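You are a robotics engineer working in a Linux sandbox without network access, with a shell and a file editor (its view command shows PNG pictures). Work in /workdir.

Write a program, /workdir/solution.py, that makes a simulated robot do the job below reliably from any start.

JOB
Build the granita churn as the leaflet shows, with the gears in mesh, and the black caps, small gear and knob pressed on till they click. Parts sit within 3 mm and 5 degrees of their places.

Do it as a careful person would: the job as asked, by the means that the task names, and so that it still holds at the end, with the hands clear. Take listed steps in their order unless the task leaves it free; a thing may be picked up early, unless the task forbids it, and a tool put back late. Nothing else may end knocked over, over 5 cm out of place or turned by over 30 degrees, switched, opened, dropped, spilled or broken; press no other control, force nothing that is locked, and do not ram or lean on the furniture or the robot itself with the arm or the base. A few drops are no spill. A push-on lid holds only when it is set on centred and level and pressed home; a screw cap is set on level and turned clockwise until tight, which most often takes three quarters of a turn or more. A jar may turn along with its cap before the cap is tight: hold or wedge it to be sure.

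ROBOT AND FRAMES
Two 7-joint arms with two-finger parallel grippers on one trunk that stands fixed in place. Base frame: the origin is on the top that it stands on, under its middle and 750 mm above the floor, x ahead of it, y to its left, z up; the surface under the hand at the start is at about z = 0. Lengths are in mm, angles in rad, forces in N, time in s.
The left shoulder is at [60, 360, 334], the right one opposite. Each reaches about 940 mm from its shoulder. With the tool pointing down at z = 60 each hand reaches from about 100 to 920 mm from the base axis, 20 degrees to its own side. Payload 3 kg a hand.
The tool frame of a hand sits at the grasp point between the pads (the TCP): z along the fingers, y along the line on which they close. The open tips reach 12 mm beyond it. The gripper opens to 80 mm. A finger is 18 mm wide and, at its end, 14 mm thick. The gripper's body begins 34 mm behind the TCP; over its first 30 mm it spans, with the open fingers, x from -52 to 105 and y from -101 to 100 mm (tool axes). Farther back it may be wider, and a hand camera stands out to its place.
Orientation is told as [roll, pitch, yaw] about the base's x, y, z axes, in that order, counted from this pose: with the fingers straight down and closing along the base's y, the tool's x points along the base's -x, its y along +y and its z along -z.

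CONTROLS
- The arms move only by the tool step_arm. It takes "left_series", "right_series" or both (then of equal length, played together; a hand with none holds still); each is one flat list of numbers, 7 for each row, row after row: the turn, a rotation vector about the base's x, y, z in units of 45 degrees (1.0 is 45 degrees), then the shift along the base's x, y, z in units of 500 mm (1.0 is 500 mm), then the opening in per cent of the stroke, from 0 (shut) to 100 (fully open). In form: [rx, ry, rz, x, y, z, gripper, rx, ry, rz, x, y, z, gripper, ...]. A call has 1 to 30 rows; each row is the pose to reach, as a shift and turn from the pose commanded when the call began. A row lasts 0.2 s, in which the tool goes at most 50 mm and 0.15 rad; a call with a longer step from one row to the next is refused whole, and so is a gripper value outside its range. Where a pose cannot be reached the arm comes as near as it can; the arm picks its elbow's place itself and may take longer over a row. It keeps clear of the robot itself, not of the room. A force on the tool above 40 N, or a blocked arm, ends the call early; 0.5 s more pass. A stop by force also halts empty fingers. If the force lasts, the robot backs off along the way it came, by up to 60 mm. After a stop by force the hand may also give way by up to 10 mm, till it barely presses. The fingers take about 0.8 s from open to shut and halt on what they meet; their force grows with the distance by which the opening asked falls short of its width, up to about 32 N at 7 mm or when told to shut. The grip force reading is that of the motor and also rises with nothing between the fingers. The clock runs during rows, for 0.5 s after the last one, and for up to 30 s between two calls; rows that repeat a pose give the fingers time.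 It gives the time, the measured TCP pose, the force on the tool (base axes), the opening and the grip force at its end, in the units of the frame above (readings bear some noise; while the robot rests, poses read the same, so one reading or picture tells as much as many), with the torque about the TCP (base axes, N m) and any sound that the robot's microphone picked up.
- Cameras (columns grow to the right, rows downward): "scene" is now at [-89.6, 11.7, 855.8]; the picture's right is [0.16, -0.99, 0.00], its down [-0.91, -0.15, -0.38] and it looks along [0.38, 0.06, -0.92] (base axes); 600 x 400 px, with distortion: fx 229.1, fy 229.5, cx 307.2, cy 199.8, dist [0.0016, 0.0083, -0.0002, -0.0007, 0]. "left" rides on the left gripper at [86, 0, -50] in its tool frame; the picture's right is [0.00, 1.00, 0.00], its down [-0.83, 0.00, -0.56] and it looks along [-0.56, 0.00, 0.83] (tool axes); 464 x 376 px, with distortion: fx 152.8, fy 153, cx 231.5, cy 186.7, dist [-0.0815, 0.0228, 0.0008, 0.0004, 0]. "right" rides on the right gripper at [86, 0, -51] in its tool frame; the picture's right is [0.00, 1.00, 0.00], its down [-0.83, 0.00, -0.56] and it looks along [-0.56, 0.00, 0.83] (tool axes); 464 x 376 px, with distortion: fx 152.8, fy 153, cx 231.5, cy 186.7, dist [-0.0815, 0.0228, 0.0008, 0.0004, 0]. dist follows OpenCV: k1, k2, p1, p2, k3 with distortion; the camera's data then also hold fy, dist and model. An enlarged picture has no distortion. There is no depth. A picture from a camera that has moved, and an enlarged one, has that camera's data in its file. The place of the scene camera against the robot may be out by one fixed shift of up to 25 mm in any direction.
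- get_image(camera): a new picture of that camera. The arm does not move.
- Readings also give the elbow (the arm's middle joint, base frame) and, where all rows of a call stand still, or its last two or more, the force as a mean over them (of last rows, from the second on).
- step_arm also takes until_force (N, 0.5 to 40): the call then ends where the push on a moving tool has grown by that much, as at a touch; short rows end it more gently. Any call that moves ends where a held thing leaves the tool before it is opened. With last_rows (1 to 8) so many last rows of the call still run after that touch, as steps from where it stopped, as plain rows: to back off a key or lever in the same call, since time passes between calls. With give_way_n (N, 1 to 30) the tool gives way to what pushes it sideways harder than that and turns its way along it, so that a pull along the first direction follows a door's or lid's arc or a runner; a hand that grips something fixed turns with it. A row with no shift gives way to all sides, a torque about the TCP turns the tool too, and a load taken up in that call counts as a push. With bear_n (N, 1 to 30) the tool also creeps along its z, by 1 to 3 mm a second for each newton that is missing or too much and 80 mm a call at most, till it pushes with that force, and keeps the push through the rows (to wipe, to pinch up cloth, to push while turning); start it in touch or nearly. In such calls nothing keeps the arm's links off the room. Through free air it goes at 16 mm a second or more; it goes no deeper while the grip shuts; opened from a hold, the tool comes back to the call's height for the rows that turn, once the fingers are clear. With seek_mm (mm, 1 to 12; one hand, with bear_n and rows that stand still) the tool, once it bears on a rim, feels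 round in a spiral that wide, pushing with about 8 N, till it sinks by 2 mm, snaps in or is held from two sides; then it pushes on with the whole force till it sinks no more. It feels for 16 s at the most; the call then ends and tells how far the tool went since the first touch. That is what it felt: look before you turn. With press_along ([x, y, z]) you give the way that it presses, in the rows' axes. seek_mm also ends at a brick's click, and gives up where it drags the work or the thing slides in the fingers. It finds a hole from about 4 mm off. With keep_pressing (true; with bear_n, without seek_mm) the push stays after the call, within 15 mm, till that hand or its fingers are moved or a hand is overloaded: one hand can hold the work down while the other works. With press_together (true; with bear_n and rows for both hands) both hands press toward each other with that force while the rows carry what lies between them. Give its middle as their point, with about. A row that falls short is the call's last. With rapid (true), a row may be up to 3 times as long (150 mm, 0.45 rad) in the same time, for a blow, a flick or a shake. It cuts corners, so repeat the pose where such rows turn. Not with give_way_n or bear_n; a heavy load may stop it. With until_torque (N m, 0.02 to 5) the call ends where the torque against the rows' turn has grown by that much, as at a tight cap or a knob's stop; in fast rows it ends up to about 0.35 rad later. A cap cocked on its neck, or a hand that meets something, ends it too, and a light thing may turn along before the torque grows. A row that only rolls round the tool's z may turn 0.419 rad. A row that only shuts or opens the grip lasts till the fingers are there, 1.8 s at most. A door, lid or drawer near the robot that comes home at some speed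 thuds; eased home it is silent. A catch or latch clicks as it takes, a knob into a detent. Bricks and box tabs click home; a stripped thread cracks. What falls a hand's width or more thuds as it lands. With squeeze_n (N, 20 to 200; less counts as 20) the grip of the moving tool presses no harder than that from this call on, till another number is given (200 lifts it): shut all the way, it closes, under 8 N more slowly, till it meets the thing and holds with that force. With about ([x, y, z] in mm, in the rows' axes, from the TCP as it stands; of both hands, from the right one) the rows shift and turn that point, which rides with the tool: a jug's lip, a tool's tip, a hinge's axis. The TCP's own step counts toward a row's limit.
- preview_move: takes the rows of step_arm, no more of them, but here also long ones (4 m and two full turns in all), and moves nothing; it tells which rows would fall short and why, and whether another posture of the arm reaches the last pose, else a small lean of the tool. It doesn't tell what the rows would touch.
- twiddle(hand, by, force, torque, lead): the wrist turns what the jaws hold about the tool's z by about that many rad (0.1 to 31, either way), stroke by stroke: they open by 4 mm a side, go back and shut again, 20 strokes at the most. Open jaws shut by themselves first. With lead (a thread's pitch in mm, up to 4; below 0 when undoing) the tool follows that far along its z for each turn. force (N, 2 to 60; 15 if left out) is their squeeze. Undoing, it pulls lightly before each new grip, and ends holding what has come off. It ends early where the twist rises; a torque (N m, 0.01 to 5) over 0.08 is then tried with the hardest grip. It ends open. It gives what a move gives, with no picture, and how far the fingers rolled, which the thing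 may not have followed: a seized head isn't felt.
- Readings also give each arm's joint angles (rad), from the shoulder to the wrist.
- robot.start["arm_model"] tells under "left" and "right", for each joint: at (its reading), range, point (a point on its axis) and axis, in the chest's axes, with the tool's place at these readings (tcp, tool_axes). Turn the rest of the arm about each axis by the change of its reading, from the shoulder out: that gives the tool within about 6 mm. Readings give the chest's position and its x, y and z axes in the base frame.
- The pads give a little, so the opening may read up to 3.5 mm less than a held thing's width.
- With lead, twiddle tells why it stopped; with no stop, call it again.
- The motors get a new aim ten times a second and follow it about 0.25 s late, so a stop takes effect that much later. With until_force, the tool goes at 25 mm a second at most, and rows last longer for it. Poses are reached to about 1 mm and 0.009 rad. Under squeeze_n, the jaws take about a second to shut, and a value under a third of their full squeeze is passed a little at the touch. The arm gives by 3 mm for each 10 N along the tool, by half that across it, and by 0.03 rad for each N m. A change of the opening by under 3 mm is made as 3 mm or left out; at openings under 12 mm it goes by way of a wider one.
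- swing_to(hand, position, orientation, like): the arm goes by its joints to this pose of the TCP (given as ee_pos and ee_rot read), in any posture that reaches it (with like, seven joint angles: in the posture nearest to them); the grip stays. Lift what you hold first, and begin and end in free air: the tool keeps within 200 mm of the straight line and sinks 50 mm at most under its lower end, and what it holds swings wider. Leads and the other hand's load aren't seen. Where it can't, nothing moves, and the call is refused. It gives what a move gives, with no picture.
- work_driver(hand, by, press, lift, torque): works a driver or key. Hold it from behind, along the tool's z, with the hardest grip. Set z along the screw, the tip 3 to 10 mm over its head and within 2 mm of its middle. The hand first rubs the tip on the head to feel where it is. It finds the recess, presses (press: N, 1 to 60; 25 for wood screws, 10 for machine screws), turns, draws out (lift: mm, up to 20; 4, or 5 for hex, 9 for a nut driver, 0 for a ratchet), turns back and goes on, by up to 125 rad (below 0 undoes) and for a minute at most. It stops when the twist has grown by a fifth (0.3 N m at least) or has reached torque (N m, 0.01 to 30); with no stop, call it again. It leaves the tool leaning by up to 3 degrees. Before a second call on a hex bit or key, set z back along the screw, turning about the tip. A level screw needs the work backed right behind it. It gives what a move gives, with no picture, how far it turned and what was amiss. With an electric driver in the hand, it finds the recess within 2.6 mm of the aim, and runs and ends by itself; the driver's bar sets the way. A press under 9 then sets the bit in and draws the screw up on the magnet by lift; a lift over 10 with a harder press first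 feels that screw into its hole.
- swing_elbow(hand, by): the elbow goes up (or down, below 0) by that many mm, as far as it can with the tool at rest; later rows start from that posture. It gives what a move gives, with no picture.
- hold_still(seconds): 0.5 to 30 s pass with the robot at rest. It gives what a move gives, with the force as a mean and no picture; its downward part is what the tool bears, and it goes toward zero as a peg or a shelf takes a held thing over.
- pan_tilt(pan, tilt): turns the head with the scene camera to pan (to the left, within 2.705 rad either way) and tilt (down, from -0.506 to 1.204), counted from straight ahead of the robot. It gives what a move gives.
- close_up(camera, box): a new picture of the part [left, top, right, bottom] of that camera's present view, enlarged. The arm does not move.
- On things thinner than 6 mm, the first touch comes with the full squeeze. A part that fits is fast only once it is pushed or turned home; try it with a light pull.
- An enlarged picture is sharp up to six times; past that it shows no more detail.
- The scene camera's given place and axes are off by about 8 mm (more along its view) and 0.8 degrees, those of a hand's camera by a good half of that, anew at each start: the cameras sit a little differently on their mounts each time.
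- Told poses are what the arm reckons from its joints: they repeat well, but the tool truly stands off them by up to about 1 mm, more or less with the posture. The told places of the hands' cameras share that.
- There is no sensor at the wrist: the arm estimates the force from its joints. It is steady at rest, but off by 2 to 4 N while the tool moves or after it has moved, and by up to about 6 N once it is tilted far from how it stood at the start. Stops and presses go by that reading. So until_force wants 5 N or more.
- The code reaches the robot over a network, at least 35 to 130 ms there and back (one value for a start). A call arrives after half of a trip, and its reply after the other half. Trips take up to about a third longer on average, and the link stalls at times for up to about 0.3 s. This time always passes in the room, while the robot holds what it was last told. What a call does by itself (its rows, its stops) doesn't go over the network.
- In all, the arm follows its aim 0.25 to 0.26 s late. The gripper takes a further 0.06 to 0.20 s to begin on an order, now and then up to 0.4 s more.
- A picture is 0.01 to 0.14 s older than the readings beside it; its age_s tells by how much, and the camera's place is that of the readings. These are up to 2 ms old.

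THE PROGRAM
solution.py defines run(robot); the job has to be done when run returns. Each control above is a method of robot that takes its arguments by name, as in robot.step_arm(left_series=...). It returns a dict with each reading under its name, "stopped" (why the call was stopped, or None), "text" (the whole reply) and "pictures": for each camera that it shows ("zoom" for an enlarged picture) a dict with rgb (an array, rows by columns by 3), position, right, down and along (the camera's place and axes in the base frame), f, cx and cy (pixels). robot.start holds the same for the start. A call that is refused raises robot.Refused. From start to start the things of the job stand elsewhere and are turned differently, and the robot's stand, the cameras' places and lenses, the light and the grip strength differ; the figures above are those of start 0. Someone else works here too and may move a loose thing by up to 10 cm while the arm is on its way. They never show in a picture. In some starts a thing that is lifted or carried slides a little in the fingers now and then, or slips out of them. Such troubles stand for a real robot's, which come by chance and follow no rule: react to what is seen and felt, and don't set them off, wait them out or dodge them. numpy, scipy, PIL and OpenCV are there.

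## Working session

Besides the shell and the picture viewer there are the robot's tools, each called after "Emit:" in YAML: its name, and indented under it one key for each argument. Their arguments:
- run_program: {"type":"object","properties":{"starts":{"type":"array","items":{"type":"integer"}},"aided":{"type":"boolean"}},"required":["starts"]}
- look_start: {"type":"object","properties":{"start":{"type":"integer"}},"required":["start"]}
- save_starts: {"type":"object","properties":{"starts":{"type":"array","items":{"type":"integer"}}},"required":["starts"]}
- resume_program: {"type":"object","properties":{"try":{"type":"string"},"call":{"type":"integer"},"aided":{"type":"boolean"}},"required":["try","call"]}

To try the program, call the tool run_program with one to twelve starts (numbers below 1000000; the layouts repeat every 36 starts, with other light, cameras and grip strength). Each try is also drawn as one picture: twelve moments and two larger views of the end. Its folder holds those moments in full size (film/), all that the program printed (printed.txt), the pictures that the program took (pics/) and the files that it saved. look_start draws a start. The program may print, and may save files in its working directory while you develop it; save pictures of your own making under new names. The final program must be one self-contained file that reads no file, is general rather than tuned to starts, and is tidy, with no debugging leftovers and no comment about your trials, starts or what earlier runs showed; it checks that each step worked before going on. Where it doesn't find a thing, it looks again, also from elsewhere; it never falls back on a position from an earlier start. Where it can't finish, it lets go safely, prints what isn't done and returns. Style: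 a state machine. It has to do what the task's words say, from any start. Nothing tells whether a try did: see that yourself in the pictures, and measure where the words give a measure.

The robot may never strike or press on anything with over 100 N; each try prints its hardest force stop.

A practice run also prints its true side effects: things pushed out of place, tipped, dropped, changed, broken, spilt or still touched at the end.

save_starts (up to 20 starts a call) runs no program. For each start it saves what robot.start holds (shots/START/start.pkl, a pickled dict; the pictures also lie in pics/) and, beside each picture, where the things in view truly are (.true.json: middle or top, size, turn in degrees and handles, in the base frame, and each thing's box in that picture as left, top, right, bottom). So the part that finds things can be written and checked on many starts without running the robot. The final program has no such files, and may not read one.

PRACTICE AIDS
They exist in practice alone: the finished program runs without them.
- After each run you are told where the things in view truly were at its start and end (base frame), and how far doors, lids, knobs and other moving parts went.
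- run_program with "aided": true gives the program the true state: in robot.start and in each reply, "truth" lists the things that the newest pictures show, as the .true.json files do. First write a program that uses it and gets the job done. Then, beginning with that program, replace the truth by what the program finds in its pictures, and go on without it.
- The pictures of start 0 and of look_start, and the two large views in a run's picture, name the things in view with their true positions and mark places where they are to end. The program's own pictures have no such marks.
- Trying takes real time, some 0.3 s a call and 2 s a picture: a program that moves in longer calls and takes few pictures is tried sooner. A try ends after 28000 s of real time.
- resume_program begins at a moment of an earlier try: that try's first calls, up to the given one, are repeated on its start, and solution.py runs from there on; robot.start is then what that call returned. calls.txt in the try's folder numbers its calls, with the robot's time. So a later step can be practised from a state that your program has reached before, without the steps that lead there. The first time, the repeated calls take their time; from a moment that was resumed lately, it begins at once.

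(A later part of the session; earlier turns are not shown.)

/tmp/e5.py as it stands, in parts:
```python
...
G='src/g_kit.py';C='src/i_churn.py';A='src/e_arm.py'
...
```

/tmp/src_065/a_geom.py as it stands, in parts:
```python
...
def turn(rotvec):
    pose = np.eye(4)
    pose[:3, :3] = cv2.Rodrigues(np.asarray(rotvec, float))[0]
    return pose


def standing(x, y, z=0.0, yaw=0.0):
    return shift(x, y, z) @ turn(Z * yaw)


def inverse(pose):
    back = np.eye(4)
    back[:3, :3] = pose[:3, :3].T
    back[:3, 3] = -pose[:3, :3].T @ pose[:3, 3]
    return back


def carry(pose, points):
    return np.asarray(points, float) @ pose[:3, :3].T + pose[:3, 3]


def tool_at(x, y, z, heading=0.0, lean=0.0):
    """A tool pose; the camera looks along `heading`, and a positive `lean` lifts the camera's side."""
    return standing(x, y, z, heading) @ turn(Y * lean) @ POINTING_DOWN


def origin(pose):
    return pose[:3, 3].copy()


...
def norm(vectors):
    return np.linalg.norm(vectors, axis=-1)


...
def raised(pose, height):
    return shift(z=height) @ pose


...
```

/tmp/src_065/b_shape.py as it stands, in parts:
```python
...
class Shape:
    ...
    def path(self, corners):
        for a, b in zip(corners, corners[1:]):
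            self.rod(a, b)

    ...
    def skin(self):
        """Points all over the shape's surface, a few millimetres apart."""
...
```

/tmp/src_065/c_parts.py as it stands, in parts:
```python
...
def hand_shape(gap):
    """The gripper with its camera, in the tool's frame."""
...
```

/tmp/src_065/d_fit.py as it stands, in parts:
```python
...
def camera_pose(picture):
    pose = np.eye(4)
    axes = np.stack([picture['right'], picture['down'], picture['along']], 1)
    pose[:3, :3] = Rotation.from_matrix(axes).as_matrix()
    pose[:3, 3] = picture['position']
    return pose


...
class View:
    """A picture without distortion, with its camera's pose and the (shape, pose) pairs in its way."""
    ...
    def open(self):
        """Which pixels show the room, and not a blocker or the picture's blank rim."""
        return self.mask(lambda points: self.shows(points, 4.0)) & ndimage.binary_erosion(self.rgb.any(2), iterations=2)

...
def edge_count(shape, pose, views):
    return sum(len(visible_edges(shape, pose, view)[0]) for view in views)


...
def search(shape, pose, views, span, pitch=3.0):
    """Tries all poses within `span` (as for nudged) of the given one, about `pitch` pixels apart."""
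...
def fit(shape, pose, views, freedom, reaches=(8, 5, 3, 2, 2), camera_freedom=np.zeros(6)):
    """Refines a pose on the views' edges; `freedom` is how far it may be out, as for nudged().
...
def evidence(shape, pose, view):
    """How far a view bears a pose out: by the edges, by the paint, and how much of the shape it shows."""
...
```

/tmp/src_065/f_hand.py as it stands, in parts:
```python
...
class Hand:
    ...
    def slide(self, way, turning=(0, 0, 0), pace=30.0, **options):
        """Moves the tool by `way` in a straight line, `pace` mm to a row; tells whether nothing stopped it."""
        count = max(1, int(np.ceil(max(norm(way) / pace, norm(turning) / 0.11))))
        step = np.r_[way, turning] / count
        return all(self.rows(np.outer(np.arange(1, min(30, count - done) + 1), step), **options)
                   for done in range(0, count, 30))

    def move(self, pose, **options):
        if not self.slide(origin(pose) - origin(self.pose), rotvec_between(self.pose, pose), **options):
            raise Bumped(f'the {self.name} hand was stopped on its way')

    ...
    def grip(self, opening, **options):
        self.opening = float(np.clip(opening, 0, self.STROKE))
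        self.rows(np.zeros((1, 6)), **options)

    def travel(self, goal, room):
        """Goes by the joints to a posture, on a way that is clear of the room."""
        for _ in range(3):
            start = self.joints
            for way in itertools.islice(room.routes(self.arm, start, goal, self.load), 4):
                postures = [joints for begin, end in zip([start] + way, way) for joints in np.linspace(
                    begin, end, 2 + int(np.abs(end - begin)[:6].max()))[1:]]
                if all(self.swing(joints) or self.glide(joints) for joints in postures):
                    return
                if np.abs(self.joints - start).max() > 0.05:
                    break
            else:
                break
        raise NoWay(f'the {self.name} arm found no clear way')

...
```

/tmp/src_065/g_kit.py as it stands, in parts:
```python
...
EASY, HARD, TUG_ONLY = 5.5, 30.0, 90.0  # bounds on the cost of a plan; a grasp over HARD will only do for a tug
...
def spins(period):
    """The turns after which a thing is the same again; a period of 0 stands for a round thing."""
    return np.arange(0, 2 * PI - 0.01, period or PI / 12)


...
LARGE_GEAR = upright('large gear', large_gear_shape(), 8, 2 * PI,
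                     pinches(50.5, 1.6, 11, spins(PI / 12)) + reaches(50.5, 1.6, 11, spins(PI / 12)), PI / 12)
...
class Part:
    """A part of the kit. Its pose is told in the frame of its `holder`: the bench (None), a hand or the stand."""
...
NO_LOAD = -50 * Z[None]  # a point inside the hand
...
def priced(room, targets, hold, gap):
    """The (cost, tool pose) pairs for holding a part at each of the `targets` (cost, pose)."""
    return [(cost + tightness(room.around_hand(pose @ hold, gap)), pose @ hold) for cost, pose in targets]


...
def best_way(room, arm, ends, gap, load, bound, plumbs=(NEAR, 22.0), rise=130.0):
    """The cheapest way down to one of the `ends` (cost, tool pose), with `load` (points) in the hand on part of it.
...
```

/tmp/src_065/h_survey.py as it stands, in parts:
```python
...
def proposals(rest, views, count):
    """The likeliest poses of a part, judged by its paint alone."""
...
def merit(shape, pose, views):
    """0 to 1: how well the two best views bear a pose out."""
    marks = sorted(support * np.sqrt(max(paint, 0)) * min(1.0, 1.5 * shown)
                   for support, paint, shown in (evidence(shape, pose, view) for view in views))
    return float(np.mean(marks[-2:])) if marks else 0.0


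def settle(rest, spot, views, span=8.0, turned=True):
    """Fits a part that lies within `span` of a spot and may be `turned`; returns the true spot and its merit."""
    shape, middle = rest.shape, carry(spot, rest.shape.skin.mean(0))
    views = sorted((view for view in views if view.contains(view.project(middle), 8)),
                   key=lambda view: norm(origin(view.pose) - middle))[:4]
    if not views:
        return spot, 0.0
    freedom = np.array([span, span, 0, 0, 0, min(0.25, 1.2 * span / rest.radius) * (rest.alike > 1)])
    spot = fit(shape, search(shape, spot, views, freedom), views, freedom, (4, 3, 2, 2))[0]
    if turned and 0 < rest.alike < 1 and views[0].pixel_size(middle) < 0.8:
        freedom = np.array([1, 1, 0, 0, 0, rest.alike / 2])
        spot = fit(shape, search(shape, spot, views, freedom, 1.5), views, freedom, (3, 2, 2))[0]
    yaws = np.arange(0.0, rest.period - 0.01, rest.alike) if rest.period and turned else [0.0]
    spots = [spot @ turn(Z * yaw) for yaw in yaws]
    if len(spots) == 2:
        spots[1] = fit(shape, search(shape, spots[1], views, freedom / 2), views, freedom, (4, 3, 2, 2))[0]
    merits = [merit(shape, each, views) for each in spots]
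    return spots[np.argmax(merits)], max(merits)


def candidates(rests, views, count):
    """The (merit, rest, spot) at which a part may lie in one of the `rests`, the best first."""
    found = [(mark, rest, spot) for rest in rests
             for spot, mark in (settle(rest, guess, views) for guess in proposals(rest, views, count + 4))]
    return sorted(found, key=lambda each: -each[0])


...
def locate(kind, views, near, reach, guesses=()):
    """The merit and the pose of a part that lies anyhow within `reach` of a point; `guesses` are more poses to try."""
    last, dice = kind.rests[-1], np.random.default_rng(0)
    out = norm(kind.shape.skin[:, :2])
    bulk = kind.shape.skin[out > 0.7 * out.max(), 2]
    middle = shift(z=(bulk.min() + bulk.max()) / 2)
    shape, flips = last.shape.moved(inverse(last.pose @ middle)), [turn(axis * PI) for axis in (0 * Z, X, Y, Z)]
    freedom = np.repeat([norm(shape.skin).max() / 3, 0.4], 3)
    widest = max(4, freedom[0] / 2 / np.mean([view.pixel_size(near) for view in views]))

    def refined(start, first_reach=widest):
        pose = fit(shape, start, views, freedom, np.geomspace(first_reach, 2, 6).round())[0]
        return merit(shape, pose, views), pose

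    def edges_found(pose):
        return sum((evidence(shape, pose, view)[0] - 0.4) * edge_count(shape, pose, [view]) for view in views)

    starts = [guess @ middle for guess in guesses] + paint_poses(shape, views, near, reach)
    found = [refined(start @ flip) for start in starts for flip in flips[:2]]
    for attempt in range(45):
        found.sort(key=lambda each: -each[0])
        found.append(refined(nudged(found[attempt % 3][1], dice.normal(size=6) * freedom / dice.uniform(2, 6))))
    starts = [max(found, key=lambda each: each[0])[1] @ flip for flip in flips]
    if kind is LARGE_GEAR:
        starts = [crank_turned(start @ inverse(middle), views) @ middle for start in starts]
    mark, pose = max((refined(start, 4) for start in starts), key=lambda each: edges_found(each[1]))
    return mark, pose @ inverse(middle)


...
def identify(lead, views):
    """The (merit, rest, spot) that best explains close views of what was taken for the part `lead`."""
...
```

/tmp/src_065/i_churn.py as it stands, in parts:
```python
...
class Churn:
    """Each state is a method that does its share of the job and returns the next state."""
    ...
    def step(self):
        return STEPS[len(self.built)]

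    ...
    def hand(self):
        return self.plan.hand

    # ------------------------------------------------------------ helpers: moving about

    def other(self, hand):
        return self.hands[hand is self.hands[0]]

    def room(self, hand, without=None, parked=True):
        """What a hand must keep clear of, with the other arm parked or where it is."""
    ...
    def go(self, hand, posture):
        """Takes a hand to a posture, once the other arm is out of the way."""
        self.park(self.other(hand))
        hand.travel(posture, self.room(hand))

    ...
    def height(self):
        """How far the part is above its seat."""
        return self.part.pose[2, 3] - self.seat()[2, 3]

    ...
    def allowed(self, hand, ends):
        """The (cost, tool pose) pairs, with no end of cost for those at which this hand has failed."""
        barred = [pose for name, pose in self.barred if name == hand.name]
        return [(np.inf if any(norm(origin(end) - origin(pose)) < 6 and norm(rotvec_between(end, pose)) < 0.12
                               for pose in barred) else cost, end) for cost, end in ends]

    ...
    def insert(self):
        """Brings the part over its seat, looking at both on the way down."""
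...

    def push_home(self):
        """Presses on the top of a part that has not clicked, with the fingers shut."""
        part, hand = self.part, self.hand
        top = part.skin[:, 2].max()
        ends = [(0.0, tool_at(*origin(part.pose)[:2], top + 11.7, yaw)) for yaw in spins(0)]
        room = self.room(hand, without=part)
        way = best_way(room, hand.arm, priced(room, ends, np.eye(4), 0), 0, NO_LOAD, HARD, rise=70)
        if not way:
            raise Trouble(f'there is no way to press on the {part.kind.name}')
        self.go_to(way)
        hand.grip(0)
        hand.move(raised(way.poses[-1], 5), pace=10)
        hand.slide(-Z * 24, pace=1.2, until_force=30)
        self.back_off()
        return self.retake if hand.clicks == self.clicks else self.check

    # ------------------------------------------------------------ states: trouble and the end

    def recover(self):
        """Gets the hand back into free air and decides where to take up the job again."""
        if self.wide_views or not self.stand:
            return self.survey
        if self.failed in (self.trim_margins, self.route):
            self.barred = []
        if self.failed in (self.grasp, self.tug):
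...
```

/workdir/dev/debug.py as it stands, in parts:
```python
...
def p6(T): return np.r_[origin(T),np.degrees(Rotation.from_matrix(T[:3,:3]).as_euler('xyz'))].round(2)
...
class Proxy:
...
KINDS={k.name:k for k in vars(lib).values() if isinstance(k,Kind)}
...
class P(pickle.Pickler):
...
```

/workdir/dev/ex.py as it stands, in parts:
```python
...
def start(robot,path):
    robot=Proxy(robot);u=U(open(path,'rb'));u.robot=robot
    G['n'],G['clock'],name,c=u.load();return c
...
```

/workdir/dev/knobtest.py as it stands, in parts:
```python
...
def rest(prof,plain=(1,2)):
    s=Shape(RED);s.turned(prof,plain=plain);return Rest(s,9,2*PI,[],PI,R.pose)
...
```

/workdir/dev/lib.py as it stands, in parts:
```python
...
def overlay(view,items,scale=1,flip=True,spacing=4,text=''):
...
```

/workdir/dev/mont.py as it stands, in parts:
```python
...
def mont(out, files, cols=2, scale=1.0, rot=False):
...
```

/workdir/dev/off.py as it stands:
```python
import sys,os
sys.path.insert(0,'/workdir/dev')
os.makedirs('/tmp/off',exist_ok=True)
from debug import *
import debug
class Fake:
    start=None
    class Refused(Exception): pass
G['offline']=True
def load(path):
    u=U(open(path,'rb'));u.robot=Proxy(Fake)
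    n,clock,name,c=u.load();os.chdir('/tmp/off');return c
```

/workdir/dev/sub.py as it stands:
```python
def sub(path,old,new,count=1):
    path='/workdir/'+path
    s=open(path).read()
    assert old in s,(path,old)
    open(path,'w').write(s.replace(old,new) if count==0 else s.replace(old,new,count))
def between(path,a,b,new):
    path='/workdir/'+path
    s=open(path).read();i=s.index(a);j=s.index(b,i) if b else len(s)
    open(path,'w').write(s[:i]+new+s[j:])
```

View /tmp/m438.jpg

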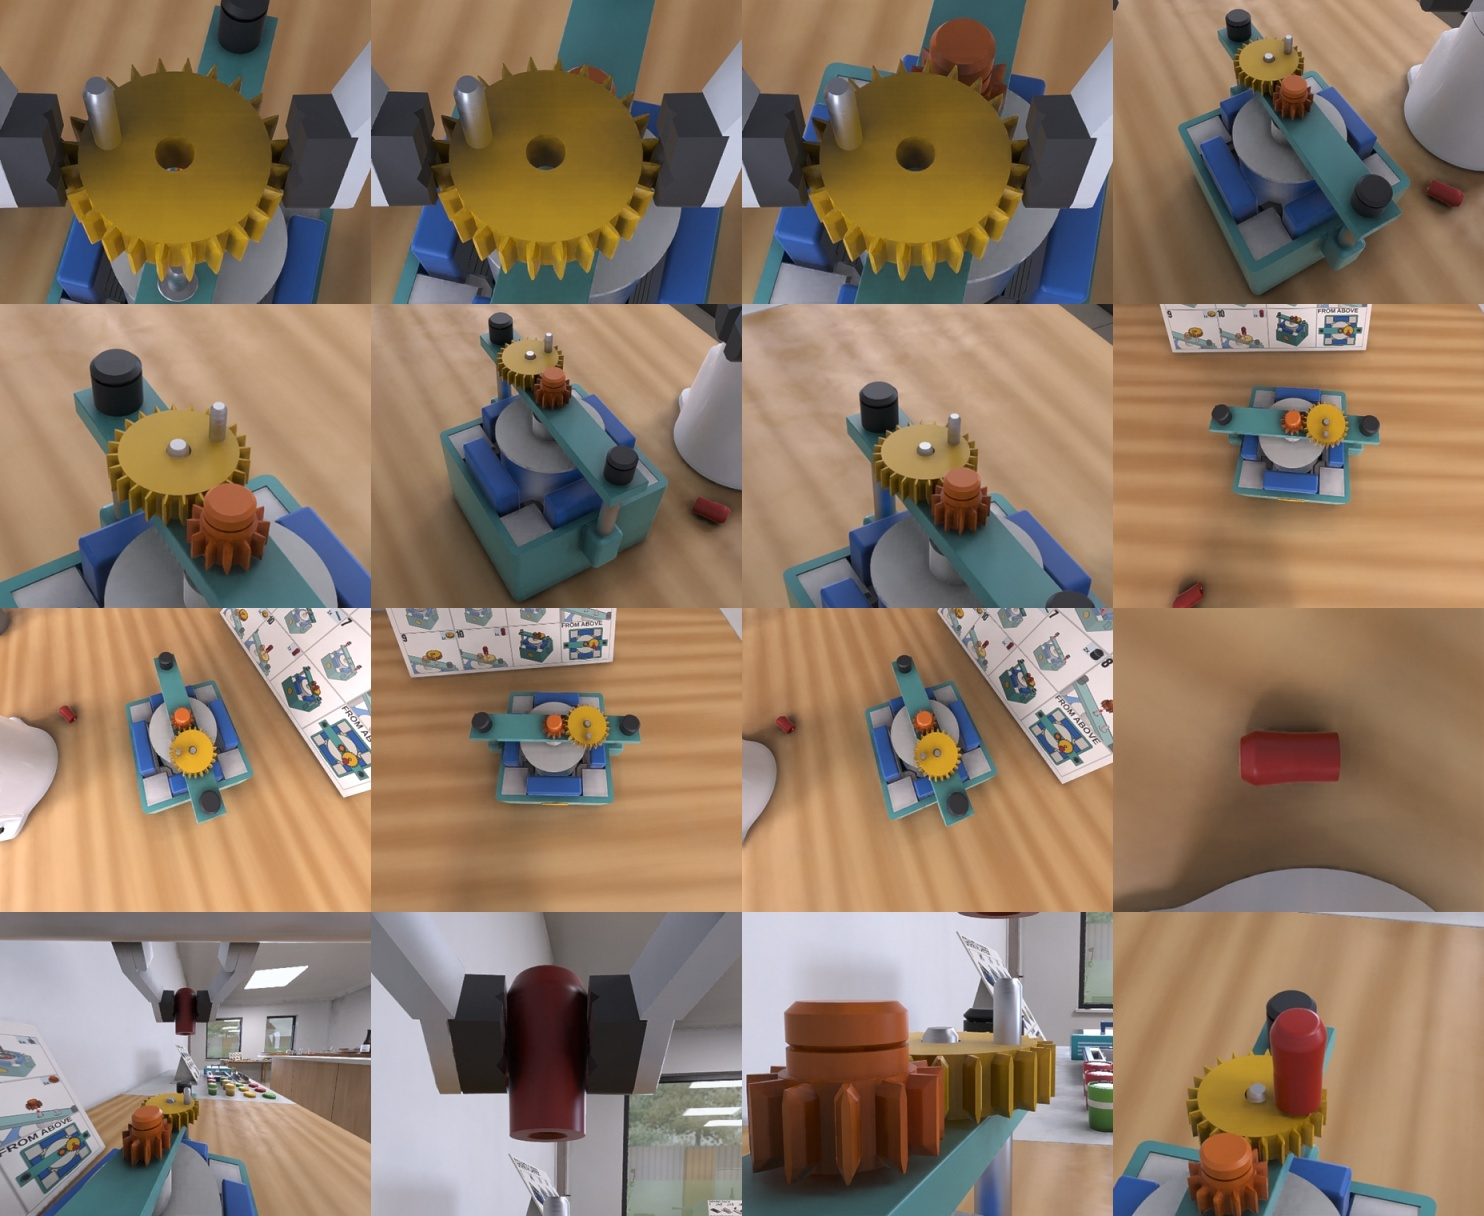

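Emit:
save_starts:
  starts: [362,438]

```text
shots/362: start.pkl, pics/000_scene.true.json, pics/000_right.true.json, pics/000_left.true.json
shots/438: start.pkl, pics/000_scene.true.json, pics/000_right.true.json, pics/000_left.true.json
```

```bash
cd /workdir && cat > dev/replay.py <<'EOF'
"""Offline: replay the survey of a clean run from its saved pictures; saves a checkpoint."""
import json
from off import *
class Replay:
    class Refused(Exception): pass
    def __init__(s,run,start):
        s.start=pickle.load(open(f'/workdir/shots/{start}/start.pkl','rb'));s.r=dict(s.start);s.r['stopped']=None
        s.files=[f for f in sorted(glob.glob(f'/workdir/runs/{run}/pics/*.json')) if '000_' not in f]
    def pic(s):
        f=s.files.pop(0);p=json.load(open(f));p['rgb']=cv2.imread(f[:-4]+'png')[:,:,::-1];s.last=f;return p
    def check(s,h,p):
        d=norm(np.array(p['position'])-s.r[h+'_ee_pos'])
        if not 90<d<110: print('OUT OF STEP',s.last,d)
    def get_image(s,camera): p=s.pic();s.check(camera,p);return {'pictures':{camera:p}}
    def close_up(s,camera,box): p=s.pic();s.check(camera,p);return {'pictures':{'zoom':p}}
    def swing_to(s,hand,position,orientation,like):
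        s.r=dict(s.r,**{hand+'_ee_pos':position,hand+'_ee_rot':orientation,hand+'_joint angles':like});return s.r
    def step_arm(s,**k):
        h='left' if 'left_series' in k else 'right'
        s.r=dict(s.r,**{h+'_ee_pos':list(np.add(s.r[h+'_ee_pos'],np.array(k[h+'_series'][-4:-1])*500))});return s.r
run=sys.argv[1];start=run.split('start')[1];os.chdir('/tmp/off')
c=Churn(Proxy(Replay(run,start)));state=c.rise
while state!=c.choose: state=state()
print([(p.kind.name,p6(p.pose)[[0,1,5]].round().tolist()) for p in c.parts],c.walls)
c.failed=None;c.close_views=[];G['churn']=c
with open(f'/workdir/dev/hard/r{start}.pkl','wb') as o: P(o).dump((0,0,'choose',c))
EOF
sleep 5; cd dev && time python3 replay.py 066_start362 && time python3 plan.py @r362
```

```text
OUT OF STEP /workdir/runs/066_start362/pics/014_zoom.json 89.55428521293678
OUT OF STEP /workdir/runs/066_start362/pics/015_right.json 89.55428521293678
OUT OF STEP /workdir/runs/066_start362/pics/083_zoom.json 89.79819195646343
OUT OF STEP /workdir/runs/066_start362/pics/088_zoom.json 89.97067349403835
[('stand', [356.0, -148.0, -88.0]), ('chiller pack', [502.0, -192.0, 100.0]), ('chiller pack', [489.0, -88.0, 67.0]), ('chiller pack', [583.0, 132.0, 19.0]), ('chiller pack', [254.0, 111.0, 7.0]), ('can', [367.0, 80.0, 0.0]), ('paddle', [364.0, -325.0, 6.0]), ('lid', [152.0, 9.0, 0.0]), ('bridge', [139.0, -188.0, -115.0]), ('large gear', [380.0, -441.0, 165.0]), ('cap', [287.0, -334.0, 0.0]), ('cap', [245.0, -215.0, 0.0]), ('small gear', [261.0, -535.0, 0.0]), ('knob', [284.0, -468.0, 146.0])] [731. 735.]
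r362 41s chiller p r c4.1 g0.7 w66 l11/11 2s | chiller p>b0 r c4.3 g0.8 w66 l11/11 3s | can r c4.2 g2.5 w4 l0/0 2s | cap>b0 l c5.6 g1.0 w19 l23/23 10s | knob>b0 r c10.1 g6.0 w18 l11/11 4s | knob r c1.7 g0.4 w18 l37/51 1s
real	0m25.443s
user	0m25.270s
sys	0m0.348s

real	0m41.554s
user	0m39.514s
sys	0m2.219s
```

```bash
cd /workdir/dev && cat > t362.py <<'EOF'
import json
from off import *
c=load('/workdir/dev/hard/r362.pkl');h=c.hands[0]
files=sorted(glob.glob('/workdir/runs/066_start362/pics/*.json'))[-10:]
def view(f):
    p=json.load(open(f));p['rgb']=cv2.imread(f[:-4]+'png')[:,:,::-1];told=camera_pose(p);tool=told@inverse(h.mount)
    return View(p,told@h.correction,[(hand_shape(80),tool)],h.wood)
print([os.path.basename(f) for f in files])
vs=[view(f) for f in files];seekv,insp=vs[-6:-3],vs[-3:]
found=candidates(LARGE_GEAR.rests,seekv,3)
print([(round(m,2),p6(s)) for m,r,s in found])
lead=Part(LARGE_GEAR,*found[0][1:])
for g in proposals(LARGE_GEAR.rests[0],insp,2):
    s,m=settle(LARGE_GEAR.rests[0],g,insp);print('settle',m,p6(s),[np.round(evidence(LARGE_GEAR.shape,s,v),2) for v in insp])
m,r,s=identify(lead,insp);print(m,r is r.plain,p6(s@r.pose),len(r.grasps))
mont('/tmp/m362.jpg',[overlay(v,[]) for v in vs[:4]]+[overlay(v,[(lead.shape,lead.pose)]) for v in seekv[:2]]+[overlay(v,[(r.shape,s)]) for v in insp],3)
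EOF
time python3 t362.py
```

```text
['604_zoom.json', '607_zoom.json', '610_zoom.json', '614_zoom.json', '620_zoom.json', '622_zoom.json', '624_zoom.json', '626_zoom.json', '629_zoom.json', '631_zoom.json']
[(0.79, array([ 382.24, -442.3 ,    0.  ,    0.  ,    0.  ,  165.  ]))]
settle 0.4946489209026488 [ 382.29 -441.36    0.      0.      0.   -169.9 ] [array([0.46, 0.9 , 1.  ]), array([0.47, 0.9 , 1.  ]), array([0.56, 0.94, 1.  ])]
0.661989838715701 False [ 380.93 -440.57   12.87  179.74   -1.53 -126.03] 0
real	0m14.564s
user	0m14.636s
sys	0m0.100s
```

View /tmp/m362.jpg

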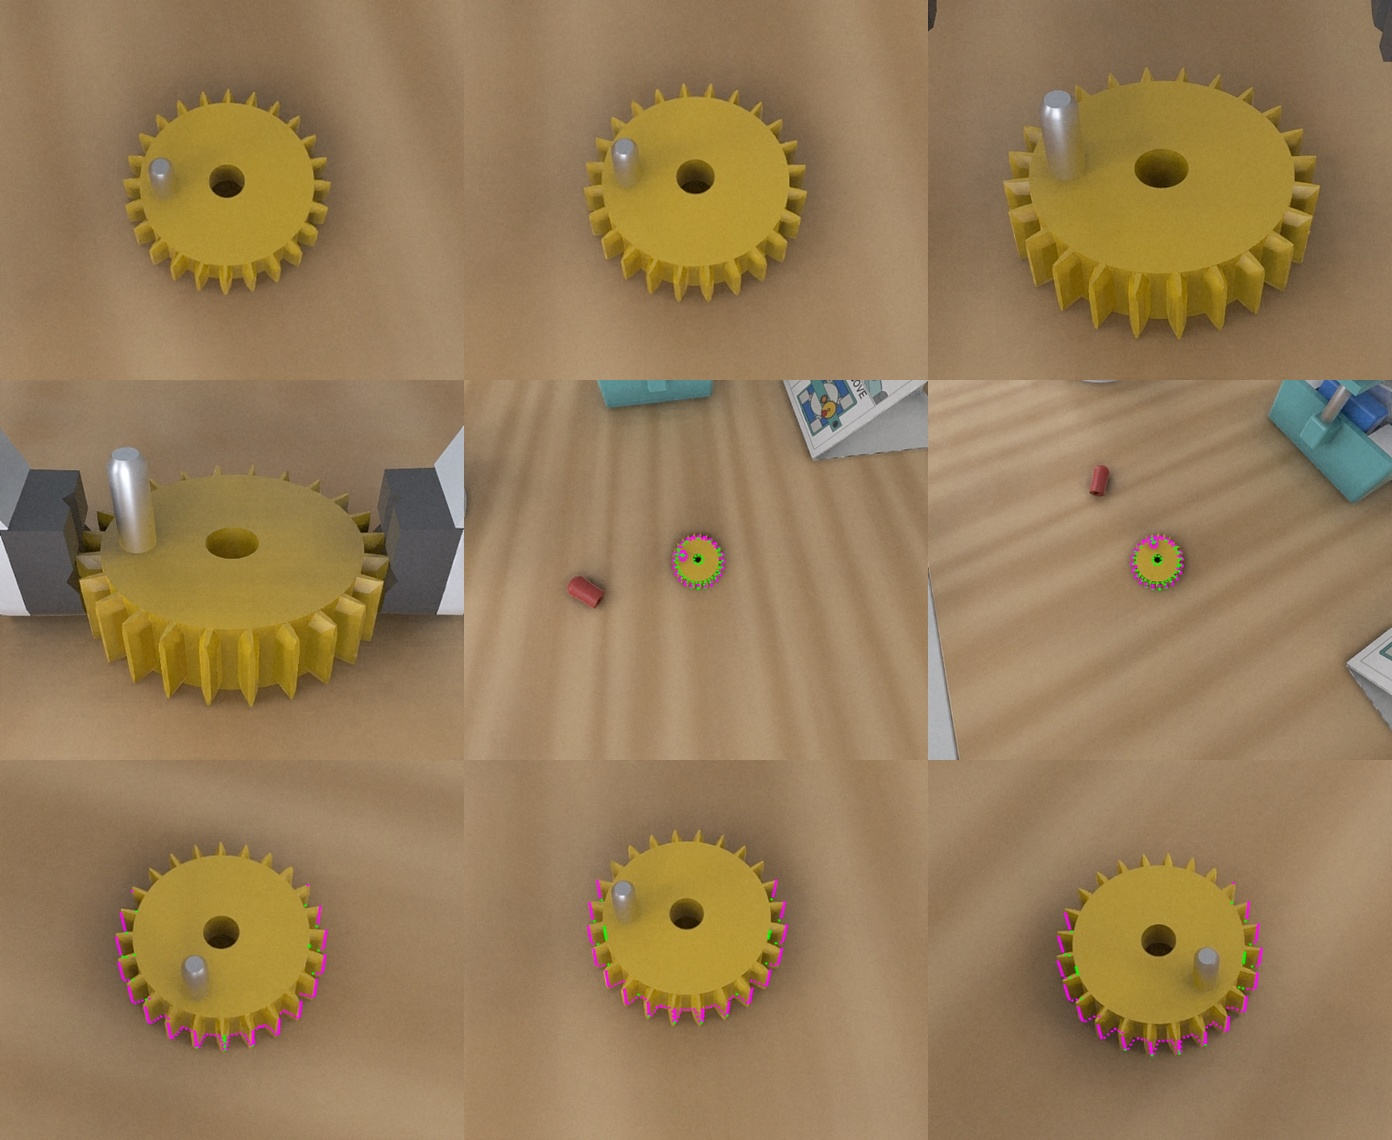

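```bash
cd /workdir && grep -n "clicks" src/*.py; sed -n '/^def search/,/^def [a-z_]*(/p' src/d_fit.py; sed -n '/^def evidence/,/^def [a-z_]*(/p' src/d_fit.py; cat dev/sub.py; grep -n "def large_gear_shape" -A16 src/c_parts.py
```

```text
src/f_hand.py:44:        self.clicks, self.wood = 0, None
src/f_hand.py:85:        self.clicks += any(word in str(reading.get('heard')) for word in ('snap', 'click'))
src/g_kit.py:210:Step = collections.namedtuple('Step', 'kind base at z yaw lead clicks')
src/i_churn.py:36:        self.clicks = 0  # how many the hand had heard before that part
src/i_churn.py:651:        self.clicks = hand.clicks
src/i_churn.py:715:        if hand.clicks == self.clicks and norm((origin(self.part.pose) - origin(self.seat()))[:2]) > 9:
src/i_churn.py:730:        for push in (16, 23) if self.step.clicks else (10,):
src/i_churn.py:731:            if hand.clicks == self.clicks:
src/i_churn.py:755:        clicked = hand.clicks != self.clicks
src/i_churn.py:756:        if self.height() > (5 if clicked else 2.5) or self.step.clicks and not clicked:
src/i_churn.py:758:            return self.push_home if self.step.clicks and self.height() < 5 else self.retake
src/i_churn.py:773:        self.clicks -= self.step.clicks
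src/i_churn.py:790:        return self.retake if hand.clicks == self.clicks else self.check
def search(shape, pose, views, span, pitch=3.0):
    """Tries all poses within `span` (as for nudged) of the given one, about `pitch` pixels apart."""
    size = np.mean([view.pixel_size(origin(pose)) for view in views])
    extent = norm(shape.edges(Z * 1e3, 10.0)[0][:, :2]).max()
    scale = np.r_[np.ones(3), np.full(3, extent)] / size
    while np.prod(2 * np.ceil(span * scale / pitch) + 1) > 4000:
        pitch *= 1.15
    axes = [np.linspace(-out, out, 2 * int(np.ceil(out * each / pitch)) + 1) for out, each in zip(span, scale)]
    pose = best_step(shape, pose, views, list(itertools.product(*axes)), 0.6 * pitch)
    return search(shape, pose, views, (np.asarray(span) > 0) * pitch / scale) if pitch > 4.5 else pose


def pixel_slopes(view, pose, points, normals):
def evidence(shape, pose, view):
    """How far a view bears a pose out: by the edges, by the paint, and how much of the shape it shows."""
    points, normals, expected = visible_edges(shape, pose, view)
    if len(points) < 8:
        return 0.0, 0.0, 0.0
    offsets, strength = nearest_edges(view, view.project(carry(pose, points)), normals, expected, 3)
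    support = np.mean((strength > 0.2) * np.clip(2 - np.abs(offsets) / 0.9, 0, 1))
    outline = view.project(carry(pose, shape.skin))
    low, high = outline.min(0), outline.max(0)
    pitch = (high - low).max() / 22
    pixels = np.stack(np.meshgrid(*[np.arange(a - 3 * pitch, b + 3 * pitch, pitch) for a, b in zip(low, high)]), -1)
    back, eye = inverse(pose), origin(view.pose)
    depth = view.pixel_size(carry(pose, shape.skin.mean(0))) * view.f
    sights = (eye + view.rays(pixels) * depth).reshape(-1, 3)
    inside = shape.shows_paint(carry(back, sights), carry(back, eye)).reshape(pixels.shape[:2])
    around = ndimage.binary_dilation(inside, iterations=3) & ~ndimage.binary_dilation(inside)
    shown = view.shows(sights).reshape(inside.shape)
    like = sample(view.likeness(shape.paint), pixels)
    inner, outer = [like[mask & shown].sum() / max((mask & shown).sum(), 1) for mask in (inside, around)]
    return float(support), float(inner - 0.7 * outer), (inside & shown).sum() / max(inside.sum(), 1)
def sub(path,old,new,count=1):
    path='/workdir/'+path
    s=open(path).read()
    assert old in s,(path,old)
    open(path,'w').write(s.replace(old,new) if count==0 else s.replace(old,new,count))
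def between(path,a,b,new):
    path='/workdir/'+path
    s=open(path).read();i=s.index(a);j=s.index(b,i) if b else len(s)
    open(path,'w').write(s[:i]+new+s[j:])
135:def large_gear_shape():
136-    """The crank pin stands on +x, between two teeth."""
137-    shape = Shape(YELLOW)
138-    shape.turned([(21.65, 0), (21.65, GEAR_THICKNESS)], plain=(0,))
139-    shape.ring((0, 0, GEAR_THICKNESS), BORE)
140-    add_teeth(shape, 24, 21.65, 25.7, 1.1, CRANK_TO_TOOTH)
141-    shape.bare()
142-    return with_crank_pin(shape)
143-
144-
145-def knob_shape():
146-    """The bore is in the narrow end, at the origin."""
147-    shape = Shape(RED)
148-    shape.turned([(8.25, 0), (8.25, 14.8), (9.25, 28), (7, 32.9)], plain=(1, 2))
149-    return shape
150-
151-
```

```bash
cd /workdir/dev && cat > /tmp/p1.py <<'EOF'
import sys;sys.path.insert(0,'/workdir/dev')
from sub import *
sub('src/h_survey.py','''    def edges_found(pose):
        return sum((evidence(shape, pose, view)[0] - 0.4) * edge_count(shape, pose, [view]) for view in views)
''','''    def rank(pose):
        """First whether it stays above the bench, and then how many of its edges were found."""
        found = sum((evidence(shape, pose, view)[0] - 0.4) * edge_count(shape, pose, [view]) for view in views)
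        return carry(pose, shape.skin)[:, 2].min() > -7, found
''')
sub('src/h_survey.py','key=lambda each: edges_found(each[1]))','key=lambda each: rank(each[1]))')
EOF
python3 /tmp/p1.py; cat >> t362.py <<'EOF'
R=LARGE_GEAR.rests[0];shape=R.shape
g=proposals(R,insp,2)[0];print('guess',p6(g))
fr=np.array([8,8,0,0,0,0.]);s1=fit(shape,search(shape,g,insp,fr),insp,fr,(4,3,2,2));print('stage1',p6(s1[0]),s1[1])
for sp in (1,2,2.5):
    t=time.time();fr=np.array([sp,sp,0,0,0,R.alike/2]);a=search(shape,s1[0],insp,fr,1.5);s2=fit(shape,a,insp,fr,(3,2,2));print(sp,p6(a),p6(s2[0]),s2[1],round(time.time()-t,2))
    print([round(merit(shape,s2[0]@turn(Z*y),insp),2) for y in np.arange(-3,4)*R.alike])
EOF
time python3 t362.py
```

```text
['604_zoom.json', '607_zoom.json', '610_zoom.json', '614_zoom.json', '620_zoom.json', '622_zoom.json', '624_zoom.json', '626_zoom.json', '629_zoom.json', '631_zoom.json']
[(0.79, array([ 382.24, -442.3 ,    0.  ,    0.  ,    0.  ,  165.  ]))]
settle 0.4946489209026488 [ 382.29 -441.36    0.      0.      0.   -169.9 ] [array([0.46, 0.9 , 1.  ]), array([0.47, 0.9 , 1.  ]), array([0.56, 0.94, 1.  ])]
0.661989838715701 False [ 380.93 -440.57   12.87  179.74   -1.53 -126.03] 0
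guess [ 382. -442.    0.    0.    0.    0.]
stage1 [ 383.43 -442.01    0.      0.      0.      0.  ] 0.40930232558139534
1 [ 382.43 -441.34    0.      0.      0.     -5.  ] [ 382.29 -441.36    0.      0.      0.     -4.9 ] 0.46442234123947973 0.12
[0.48, 0.48, 0.48, 0.48, 0.47, 0.47, 0.48]
2 [ 381.43 -440.67    0.      0.      0.     -7.5 ] [ 381.19 -440.54    0.      0.      0.     -7.49] 0.6551724137931034 0.26
[0.73, 0.74, 0.72, 0.72, 0.72, 0.74, 0.73]
2.5 [ 380.93 -440.76    0.      0.      0.     -6.56] [ 380.88 -440.66    0.      0.      0.     -6.25] 0.7427258805513017 0.23
[0.76, 0.76, 0.76, 0.76, 0.77, 0.77, 0.76]
real	0m18.269s
user	0m18.022s
sys	0m0.186s
```

```bash
cd /workdir/dev && grep -n "def bare" -A8 ../src/b_shape.py; grep -n "def with_crank_pin" -A8 ../src/c_parts.py; grep -n "def skin" -B1 -A22 ../src/b_shape.py; python3 -c "
from off import *
for k in KINDS.values(): print(k.name,k.shape.skin.min(0).round(),k.shape.skin.max(0).round())"
```

```text
14:    def bare(self):
15-        self.painted = len(self.solids)
16-
17-    def moved(self, pose):
18-        """The same shape, told in another frame."""
19-        shape, axes = Shape(self.paint), pose[:3, :3]
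20-        shape.painted = self.painted
21-        shape.rods = [(carry(pose, a), carry(pose, b), *radii) for a, b, *radii in self.rods]
22-        shape.rings = [(carry(pose, centre), radius, axes @ own) for centre, radius, own in self.rings]
130:def with_crank_pin(shape):
131-    shape.turned([(2.95, GEAR_THICKNESS), (2.95, 24.3), (2.2, 25.9)], CRANK_RADIUS, plain=(1,))
132-    return shape
133-
134-
135-def large_gear_shape():
136-    """The crank pin stands on +x, between two teeth."""
137-    shape = Shape(YELLOW)
138-    shape.turned([(21.65, 0), (21.65, GEAR_THICKNESS)], plain=(0,))
109-    @functools.cached_property
110:    def skin(self):
111-        """Points all over the shape's surface, a few millimetres apart."""
112-        eyes = 1e4 * np.vstack([np.eye(3), -np.eye(3)]) + 1.0
113-        outline = np.vstack([self.edges(eye, 3.0)[0] for eye in eyes[:2]])
114-        low, high = outline.min(0), outline.max(0)
115-        points = [outline]
116-        for axis, eye in zip(itertools.cycle(range(3)), eyes):
117-            spans = [[low[i]] if i == axis else np.arange(low[i] + 1, high[i], 5.0) for i in range(3)]
118-            grid = np.stack(np.meshgrid(*spans), -1).reshape(-1, 3)
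119-            share = self.hits(grid, eye, 0.0).min(0)
120-            met = np.isfinite(share)
121-            points.append(eye + (grid[met] - eye) * share[met, None])
122-        return thinned(np.vstack(points), 3.0)
123-
124-    def distance(self, points):
125-        """A lower bound of each point's distance from the shape; below 0 inside it."""
126-        return np.min([(normals @ points.T - offsets[:, None]).max(0) for normals, offsets in self.solids], 0)
127-
128-
129-def thinned(points, cell):
130-    return points[np.unique(np.round(points / cell).astype(int), axis=0, return_index=True)[1]]
131-
132-
stand [-95. -74.   0.] [ 95.  74. 163.]
chiller pack [-33. -10.   0.] [33. 10. 94.]
can [-42. -42.   0.] [ 42.  42. 105.]
paddle [-37. -37.   0.] [ 37.  37. 149.]
lid [-44. -44.   0.] [44. 44. 27.]
bridge [-99. -15.   0.] [99. 15. 25.]
cap [-10. -10.   0.] [10. 10. 18.]
small gear [-14. -14.   0.] [14. 14. 22.]
large gear [-25. -25.   0.] [25. 25. 26.]
knob [-9. -9.  0.] [ 9.  9. 33.]
```

```bash
cd /workdir/dev && cat > t362b.py <<'EOF'
import json
from off import *
import lib
c=load('/workdir/dev/hard/r362.pkl');h=c.hands[0]
files=sorted(glob.glob('/workdir/runs/066_start362/pics/*.json'))[-10:]
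def view(f):
    p=json.load(open(f));p['rgb']=cv2.imread(f[:-4]+'png')[:,:,::-1];told=camera_pose(p);tool=told@inverse(h.mount)
    return View(p,told@h.correction,[(hand_shape(80),tool)],h.wood)
vs=[view(f) for f in files];seekv,insp=vs[-6:-3],vs[-3:]
_ct=lib.crank_turned
def ct(p,v):
    r=_ct(p,v);print('crank',p6(p),p6(r),carry(r,LARGE_GEAR.shape.skin)[:,2].min());return r
lib.crank_turned=ct
print(locate(LARGE_GEAR,insp,np.array([382,-442,8.]),35,[standing(382.2,-442.3,0,np.radians(165))]))
EOF
time python3 t362b.py; sed -n '/^def locate/,/^def anyhow/p' ../src/h_survey.py
```

```text
crank [ 380.86 -440.79   12.73  179.21    0.62 -126.46] [ 380.86 -440.79   12.73  179.25    0.67 -122.84] -13.371394428859087
crank [ 380.75 -440.4   -10.03   -0.79    0.62 -126.46] [ 380.75 -440.4   -10.03   -0.9    -0.46  168.05] -10.387598808784281
crank [ 380.75 -440.4   -10.03    0.79   -0.62   53.54] [ 380.75 -440.4   -10.03   -0.9    -0.46  168.14] -10.387437002644058
crank [ 380.86 -440.79   12.73 -179.21   -0.62   53.54] [ 380.86 -440.79   12.73  179.33    0.76 -116.05] -13.397766160595346
(0.7754146488027255, array([[  -0.59,   -0.81,   -0.02,  380.96],
       [  -0.81,    0.59,   -0.01, -440.63],
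       [   0.02,    0.01,   -1.  ,   12.74],
       [   0.  ,    0.  ,    0.  ,    1.  ]]))
def locate(kind, views, near, reach, guesses=()):
    """The merit and the pose of a part that lies anyhow within `reach` of a point; `guesses` are more poses to try."""
    last, dice = kind.rests[-1], np.random.default_rng(0)
    out = norm(kind.shape.skin[:, :2])
    bulk = kind.shape.skin[out > 0.7 * out.max(), 2]
    middle = shift(z=(bulk.min() + bulk.max()) / 2)
    shape, flips = last.shape.moved(inverse(last.pose @ middle)), [turn(axis * PI) for axis in (0 * Z, X, Y, Z)]
    freedom = np.repeat([norm(shape.skin).max() / 3, 0.4], 3)
    widest = max(4, freedom[0] / 2 / np.mean([view.pixel_size(near) for view in views]))

    def refined(start, first_reach=widest):
        pose = fit(shape, start, views, freedom, np.geomspace(first_reach, 2, 6).round())[0]
        return merit(shape, pose, views), pose

    def rank(pose):
        """First whether it stays above the bench, and then how many of its edges were found."""
        found = sum((evidence(shape, pose, view)[0] - 0.4) * edge_count(shape, pose, [view]) for view in views)
        return carry(pose, shape.skin)[:, 2].min() > -7, found

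    starts = [guess @ middle for guess in guesses] + paint_poses(shape, views, near, reach)
    found = [refined(start @ flip) for start in starts for flip in flips[:2]]
    for attempt in range(45):
        found.sort(key=lambda each: -each[0])
        found.append(refined(nudged(found[attempt % 3][1], dice.normal(size=6) * freedom / dice.uniform(2, 6))))
    starts = [max(found, key=lambda each: each[0])[1] @ flip for flip in flips]
    if kind is LARGE_GEAR:
        starts = [crank_turned(start @ inverse(middle), views) @ middle for start in starts]
    mark, pose = max((refined(start, 4) for start in starts), key=lambda each: rank(each[1]))
    return mark, pose @ inverse(middle)


def anyhow(kind, views, near, reach, guesses=()):
real	0m13.913s
user	0m13.805s
sys	0m0.119s
```

```bash
cd /workdir/dev && cat > /tmp/p2.py <<'EOF'
import sys;sys.path.insert(0,'/workdir/dev')
from sub import *
sub('src/h_survey.py','out > 0.7 * out.max()','out > 0.8 * out.max()')
sub('src/h_survey.py','freedom = np.array([1, 1, 0, 0, 0, rest.alike / 2])','freedom = np.array([2.5, 2.5, 0, 0, 0, rest.alike / 2])')
f='src/i_churn.py'
sub(f,"        self.clicks = 0  # how many the hand had heard before that part\n","        self.clicks_before = 0  # how many had been heard when that part was taken\n")
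sub(f,'''        return self.plan.hand

''','''        return self.plan.hand

    @property
    def clicks(self):
        """How many were heard since the part was taken."""
        return sum(hand.clicks for hand in self.hands) - self.clicks_before

''')
sub(f,"        self.clicks = hand.clicks\n","        self.clicks_before += self.clicks\n")
sub(f,"if hand.clicks == self.clicks and norm(","if not self.clicks and norm(")
sub(f,"            if hand.clicks == self.clicks:\n","            if not self.clicks:\n")
sub(f,'''        clicked = hand.clicks != self.clicks
        if self.height() > (5 if clicked else 2.5) or self.step.clicks and not clicked:''','''        if self.height() > (5 if self.clicks else 2.5) or self.step.clicks and not self.clicks:''')
sub(f,"        self.clicks -= self.step.clicks\n","        self.clicks_before -= self.step.clicks\n")
between(f,"    def push_home(self):","    # ------------------------------------------------------------ states: trouble and the end",'''    def push_home(self):
        """Presses on the top of a part that has not clicked, with whichever hand gets there."""
        part = self.part
        ends = [(0.0, tool_at(*origin(part.pose)[:2], part.skin[:, 2].max() + 11.7, yaw)) for yaw in spins(0)]
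        for hand in (self.hand, self.other(self.hand)):
            room = self.room(hand, without=part)
            places = self.allowed(hand, priced(room, ends, np.eye(4), 0))
            if way := best_way(room, hand.arm, places, 0, NO_LOAD, HARD, rise=70):
                self.barred.append((hand.name, way.poses[-1]))
                self.go(hand, way.posture)
                hand.poke(*way.poses)
                break
        return self.check if self.clicks else self.retake

''')
sub('src/f_hand.py','''    def travel(self, goal, room):''','''    def poke(self, hover, near, end):
        """Goes down from `hover` and pushes with shut fingers on what lies at `end`; it comes back up in any case."""
        self.grip(0)
        try:
            self.move(near, pace=10)
            self.move(raised(end, 5), pace=10)
            self.slide(-Z * 24, pace=1.2, until_force=30)
        finally:
            self.move(near, pace=12)
            self.move(hover, pace=25)

    def travel(self, goal, room):''')
EOF
python3 /tmp/p2.py; grep -n "clicks" ../src/i_churn.py; python3 -c "
from off import *
for k in KINDS.values():
    out=norm(k.shape.skin[:,:2]);print(k.name,[(lambda b:round((b.min()+b.max())/2,1))(k.shape.skin[out>t*out.max(),2]) for t in(.7,.8)])"; python3 t362b.py; python3 t362.py | sed -n 2,4p; sed -n '/def retake/,/def push_home/p' ../src/i_churn.py
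```

```text
36:        self.clicks_before = 0  # how many had been heard when that part was taken
69:    def clicks(self):
71:        return sum(hand.clicks for hand in self.hands) - self.clicks_before
656:        self.clicks_before += self.clicks
720:        if not self.clicks and norm((origin(self.part.pose) - origin(self.seat()))[:2]) > 9:
735:        for push in (16, 23) if self.step.clicks else (10,):
736:            if not self.clicks:
760:        if self.height() > (5 if self.clicks else 2.5) or self.step.clicks and not self.clicks:
762:            return self.push_home if self.step.clicks and self.height() < 5 else self.retake
777:        self.clicks_before -= self.step.clicks
792:        return self.check if self.clicks else self.retake
stand [np.float64(81.5), np.float64(81.5)]
chiller pack [np.float64(47.0), np.float64(47.0)]
can [np.float64(52.5), np.float64(52.5)]
paddle [np.float64(38.8), np.float64(38.8)]
lid [np.float64(5.2), np.float64(5.2)]
bridge [np.float64(4.4), np.float64(4.4)]
cap [np.float64(9.0), np.float64(8.5)]
small gear [np.float64(6.0), np.float64(6.0)]
large gear [np.float64(11.4), np.float64(6.0)]
knob [np.float64(16.4), np.float64(15.8)]
crank [ 380.74 -440.84   12.87  178.7    -0.83  113.57] [ 380.74 -440.84   12.87 -179.99    1.54 -123.64] -13.50458540701163
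crank [ 380.92 -440.57    0.87   -1.3    -0.83  113.57] [ 380.92 -440.57    0.87   -1.4     0.65  170.85] 0.3053299731438688
crank [ 380.92 -440.57    0.87    1.3     0.83  -66.43] [ 380.92 -440.57    0.87   -1.4     0.64  170.76] 0.3051777731162456
crank [ 380.74 -440.84   12.87 -178.7     0.83  -66.43] [ 380.74 -440.84   12.87 -179.97    1.54 -122.58] -13.504580723047772
(0.8195102280773895, array([[  -0.99,   -0.14,   -0.  ,  380.96],
       [   0.14,   -0.99,   -0.02, -440.35],
       [   0.  ,   -0.02,    1.  ,    0.56],
       [   0.  ,    0.  ,    0.  ,    1.  ]]))
[(0.79, array([ 382.24, -442.3 ,    0.  ,    0.  ,    0.  ,  165.  ]))]
settle 0.8164180145956978 [ 380.88 -440.66    0.      0.      0.    173.75] [array([0.79, 0.98, 1.  ]), array([0.86, 0.99, 1.  ]), array([0.76, 0.96, 1.  ])]
0.8164180145956978 True [ 380.88 -440.66    0.      0.      0.    173.75] 576
    def retake(self):
        """Takes off a part that is not home, to set it on anew; a light pull tells whether it is fast after all."""
        hand, pose = self.hand, self.part.pose @ hold_of(self.part.rest, self.plan.grasp)
        self.go_to(self.plan.bring)
        hand.grip(opening_for(self.plan.grasp))
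        self.come_near(pose, NEAR)
        self.retreat = pose[2, 3] + self.step.lead + 14, self.retreat[1]
        self.close_on(pose)
        if hand.slide(Z * 8, pace=1.5, until_force=12):
            return self.carry
        self.clicks_before -= self.step.clicks
        return self.press

    def push_home(self):
```

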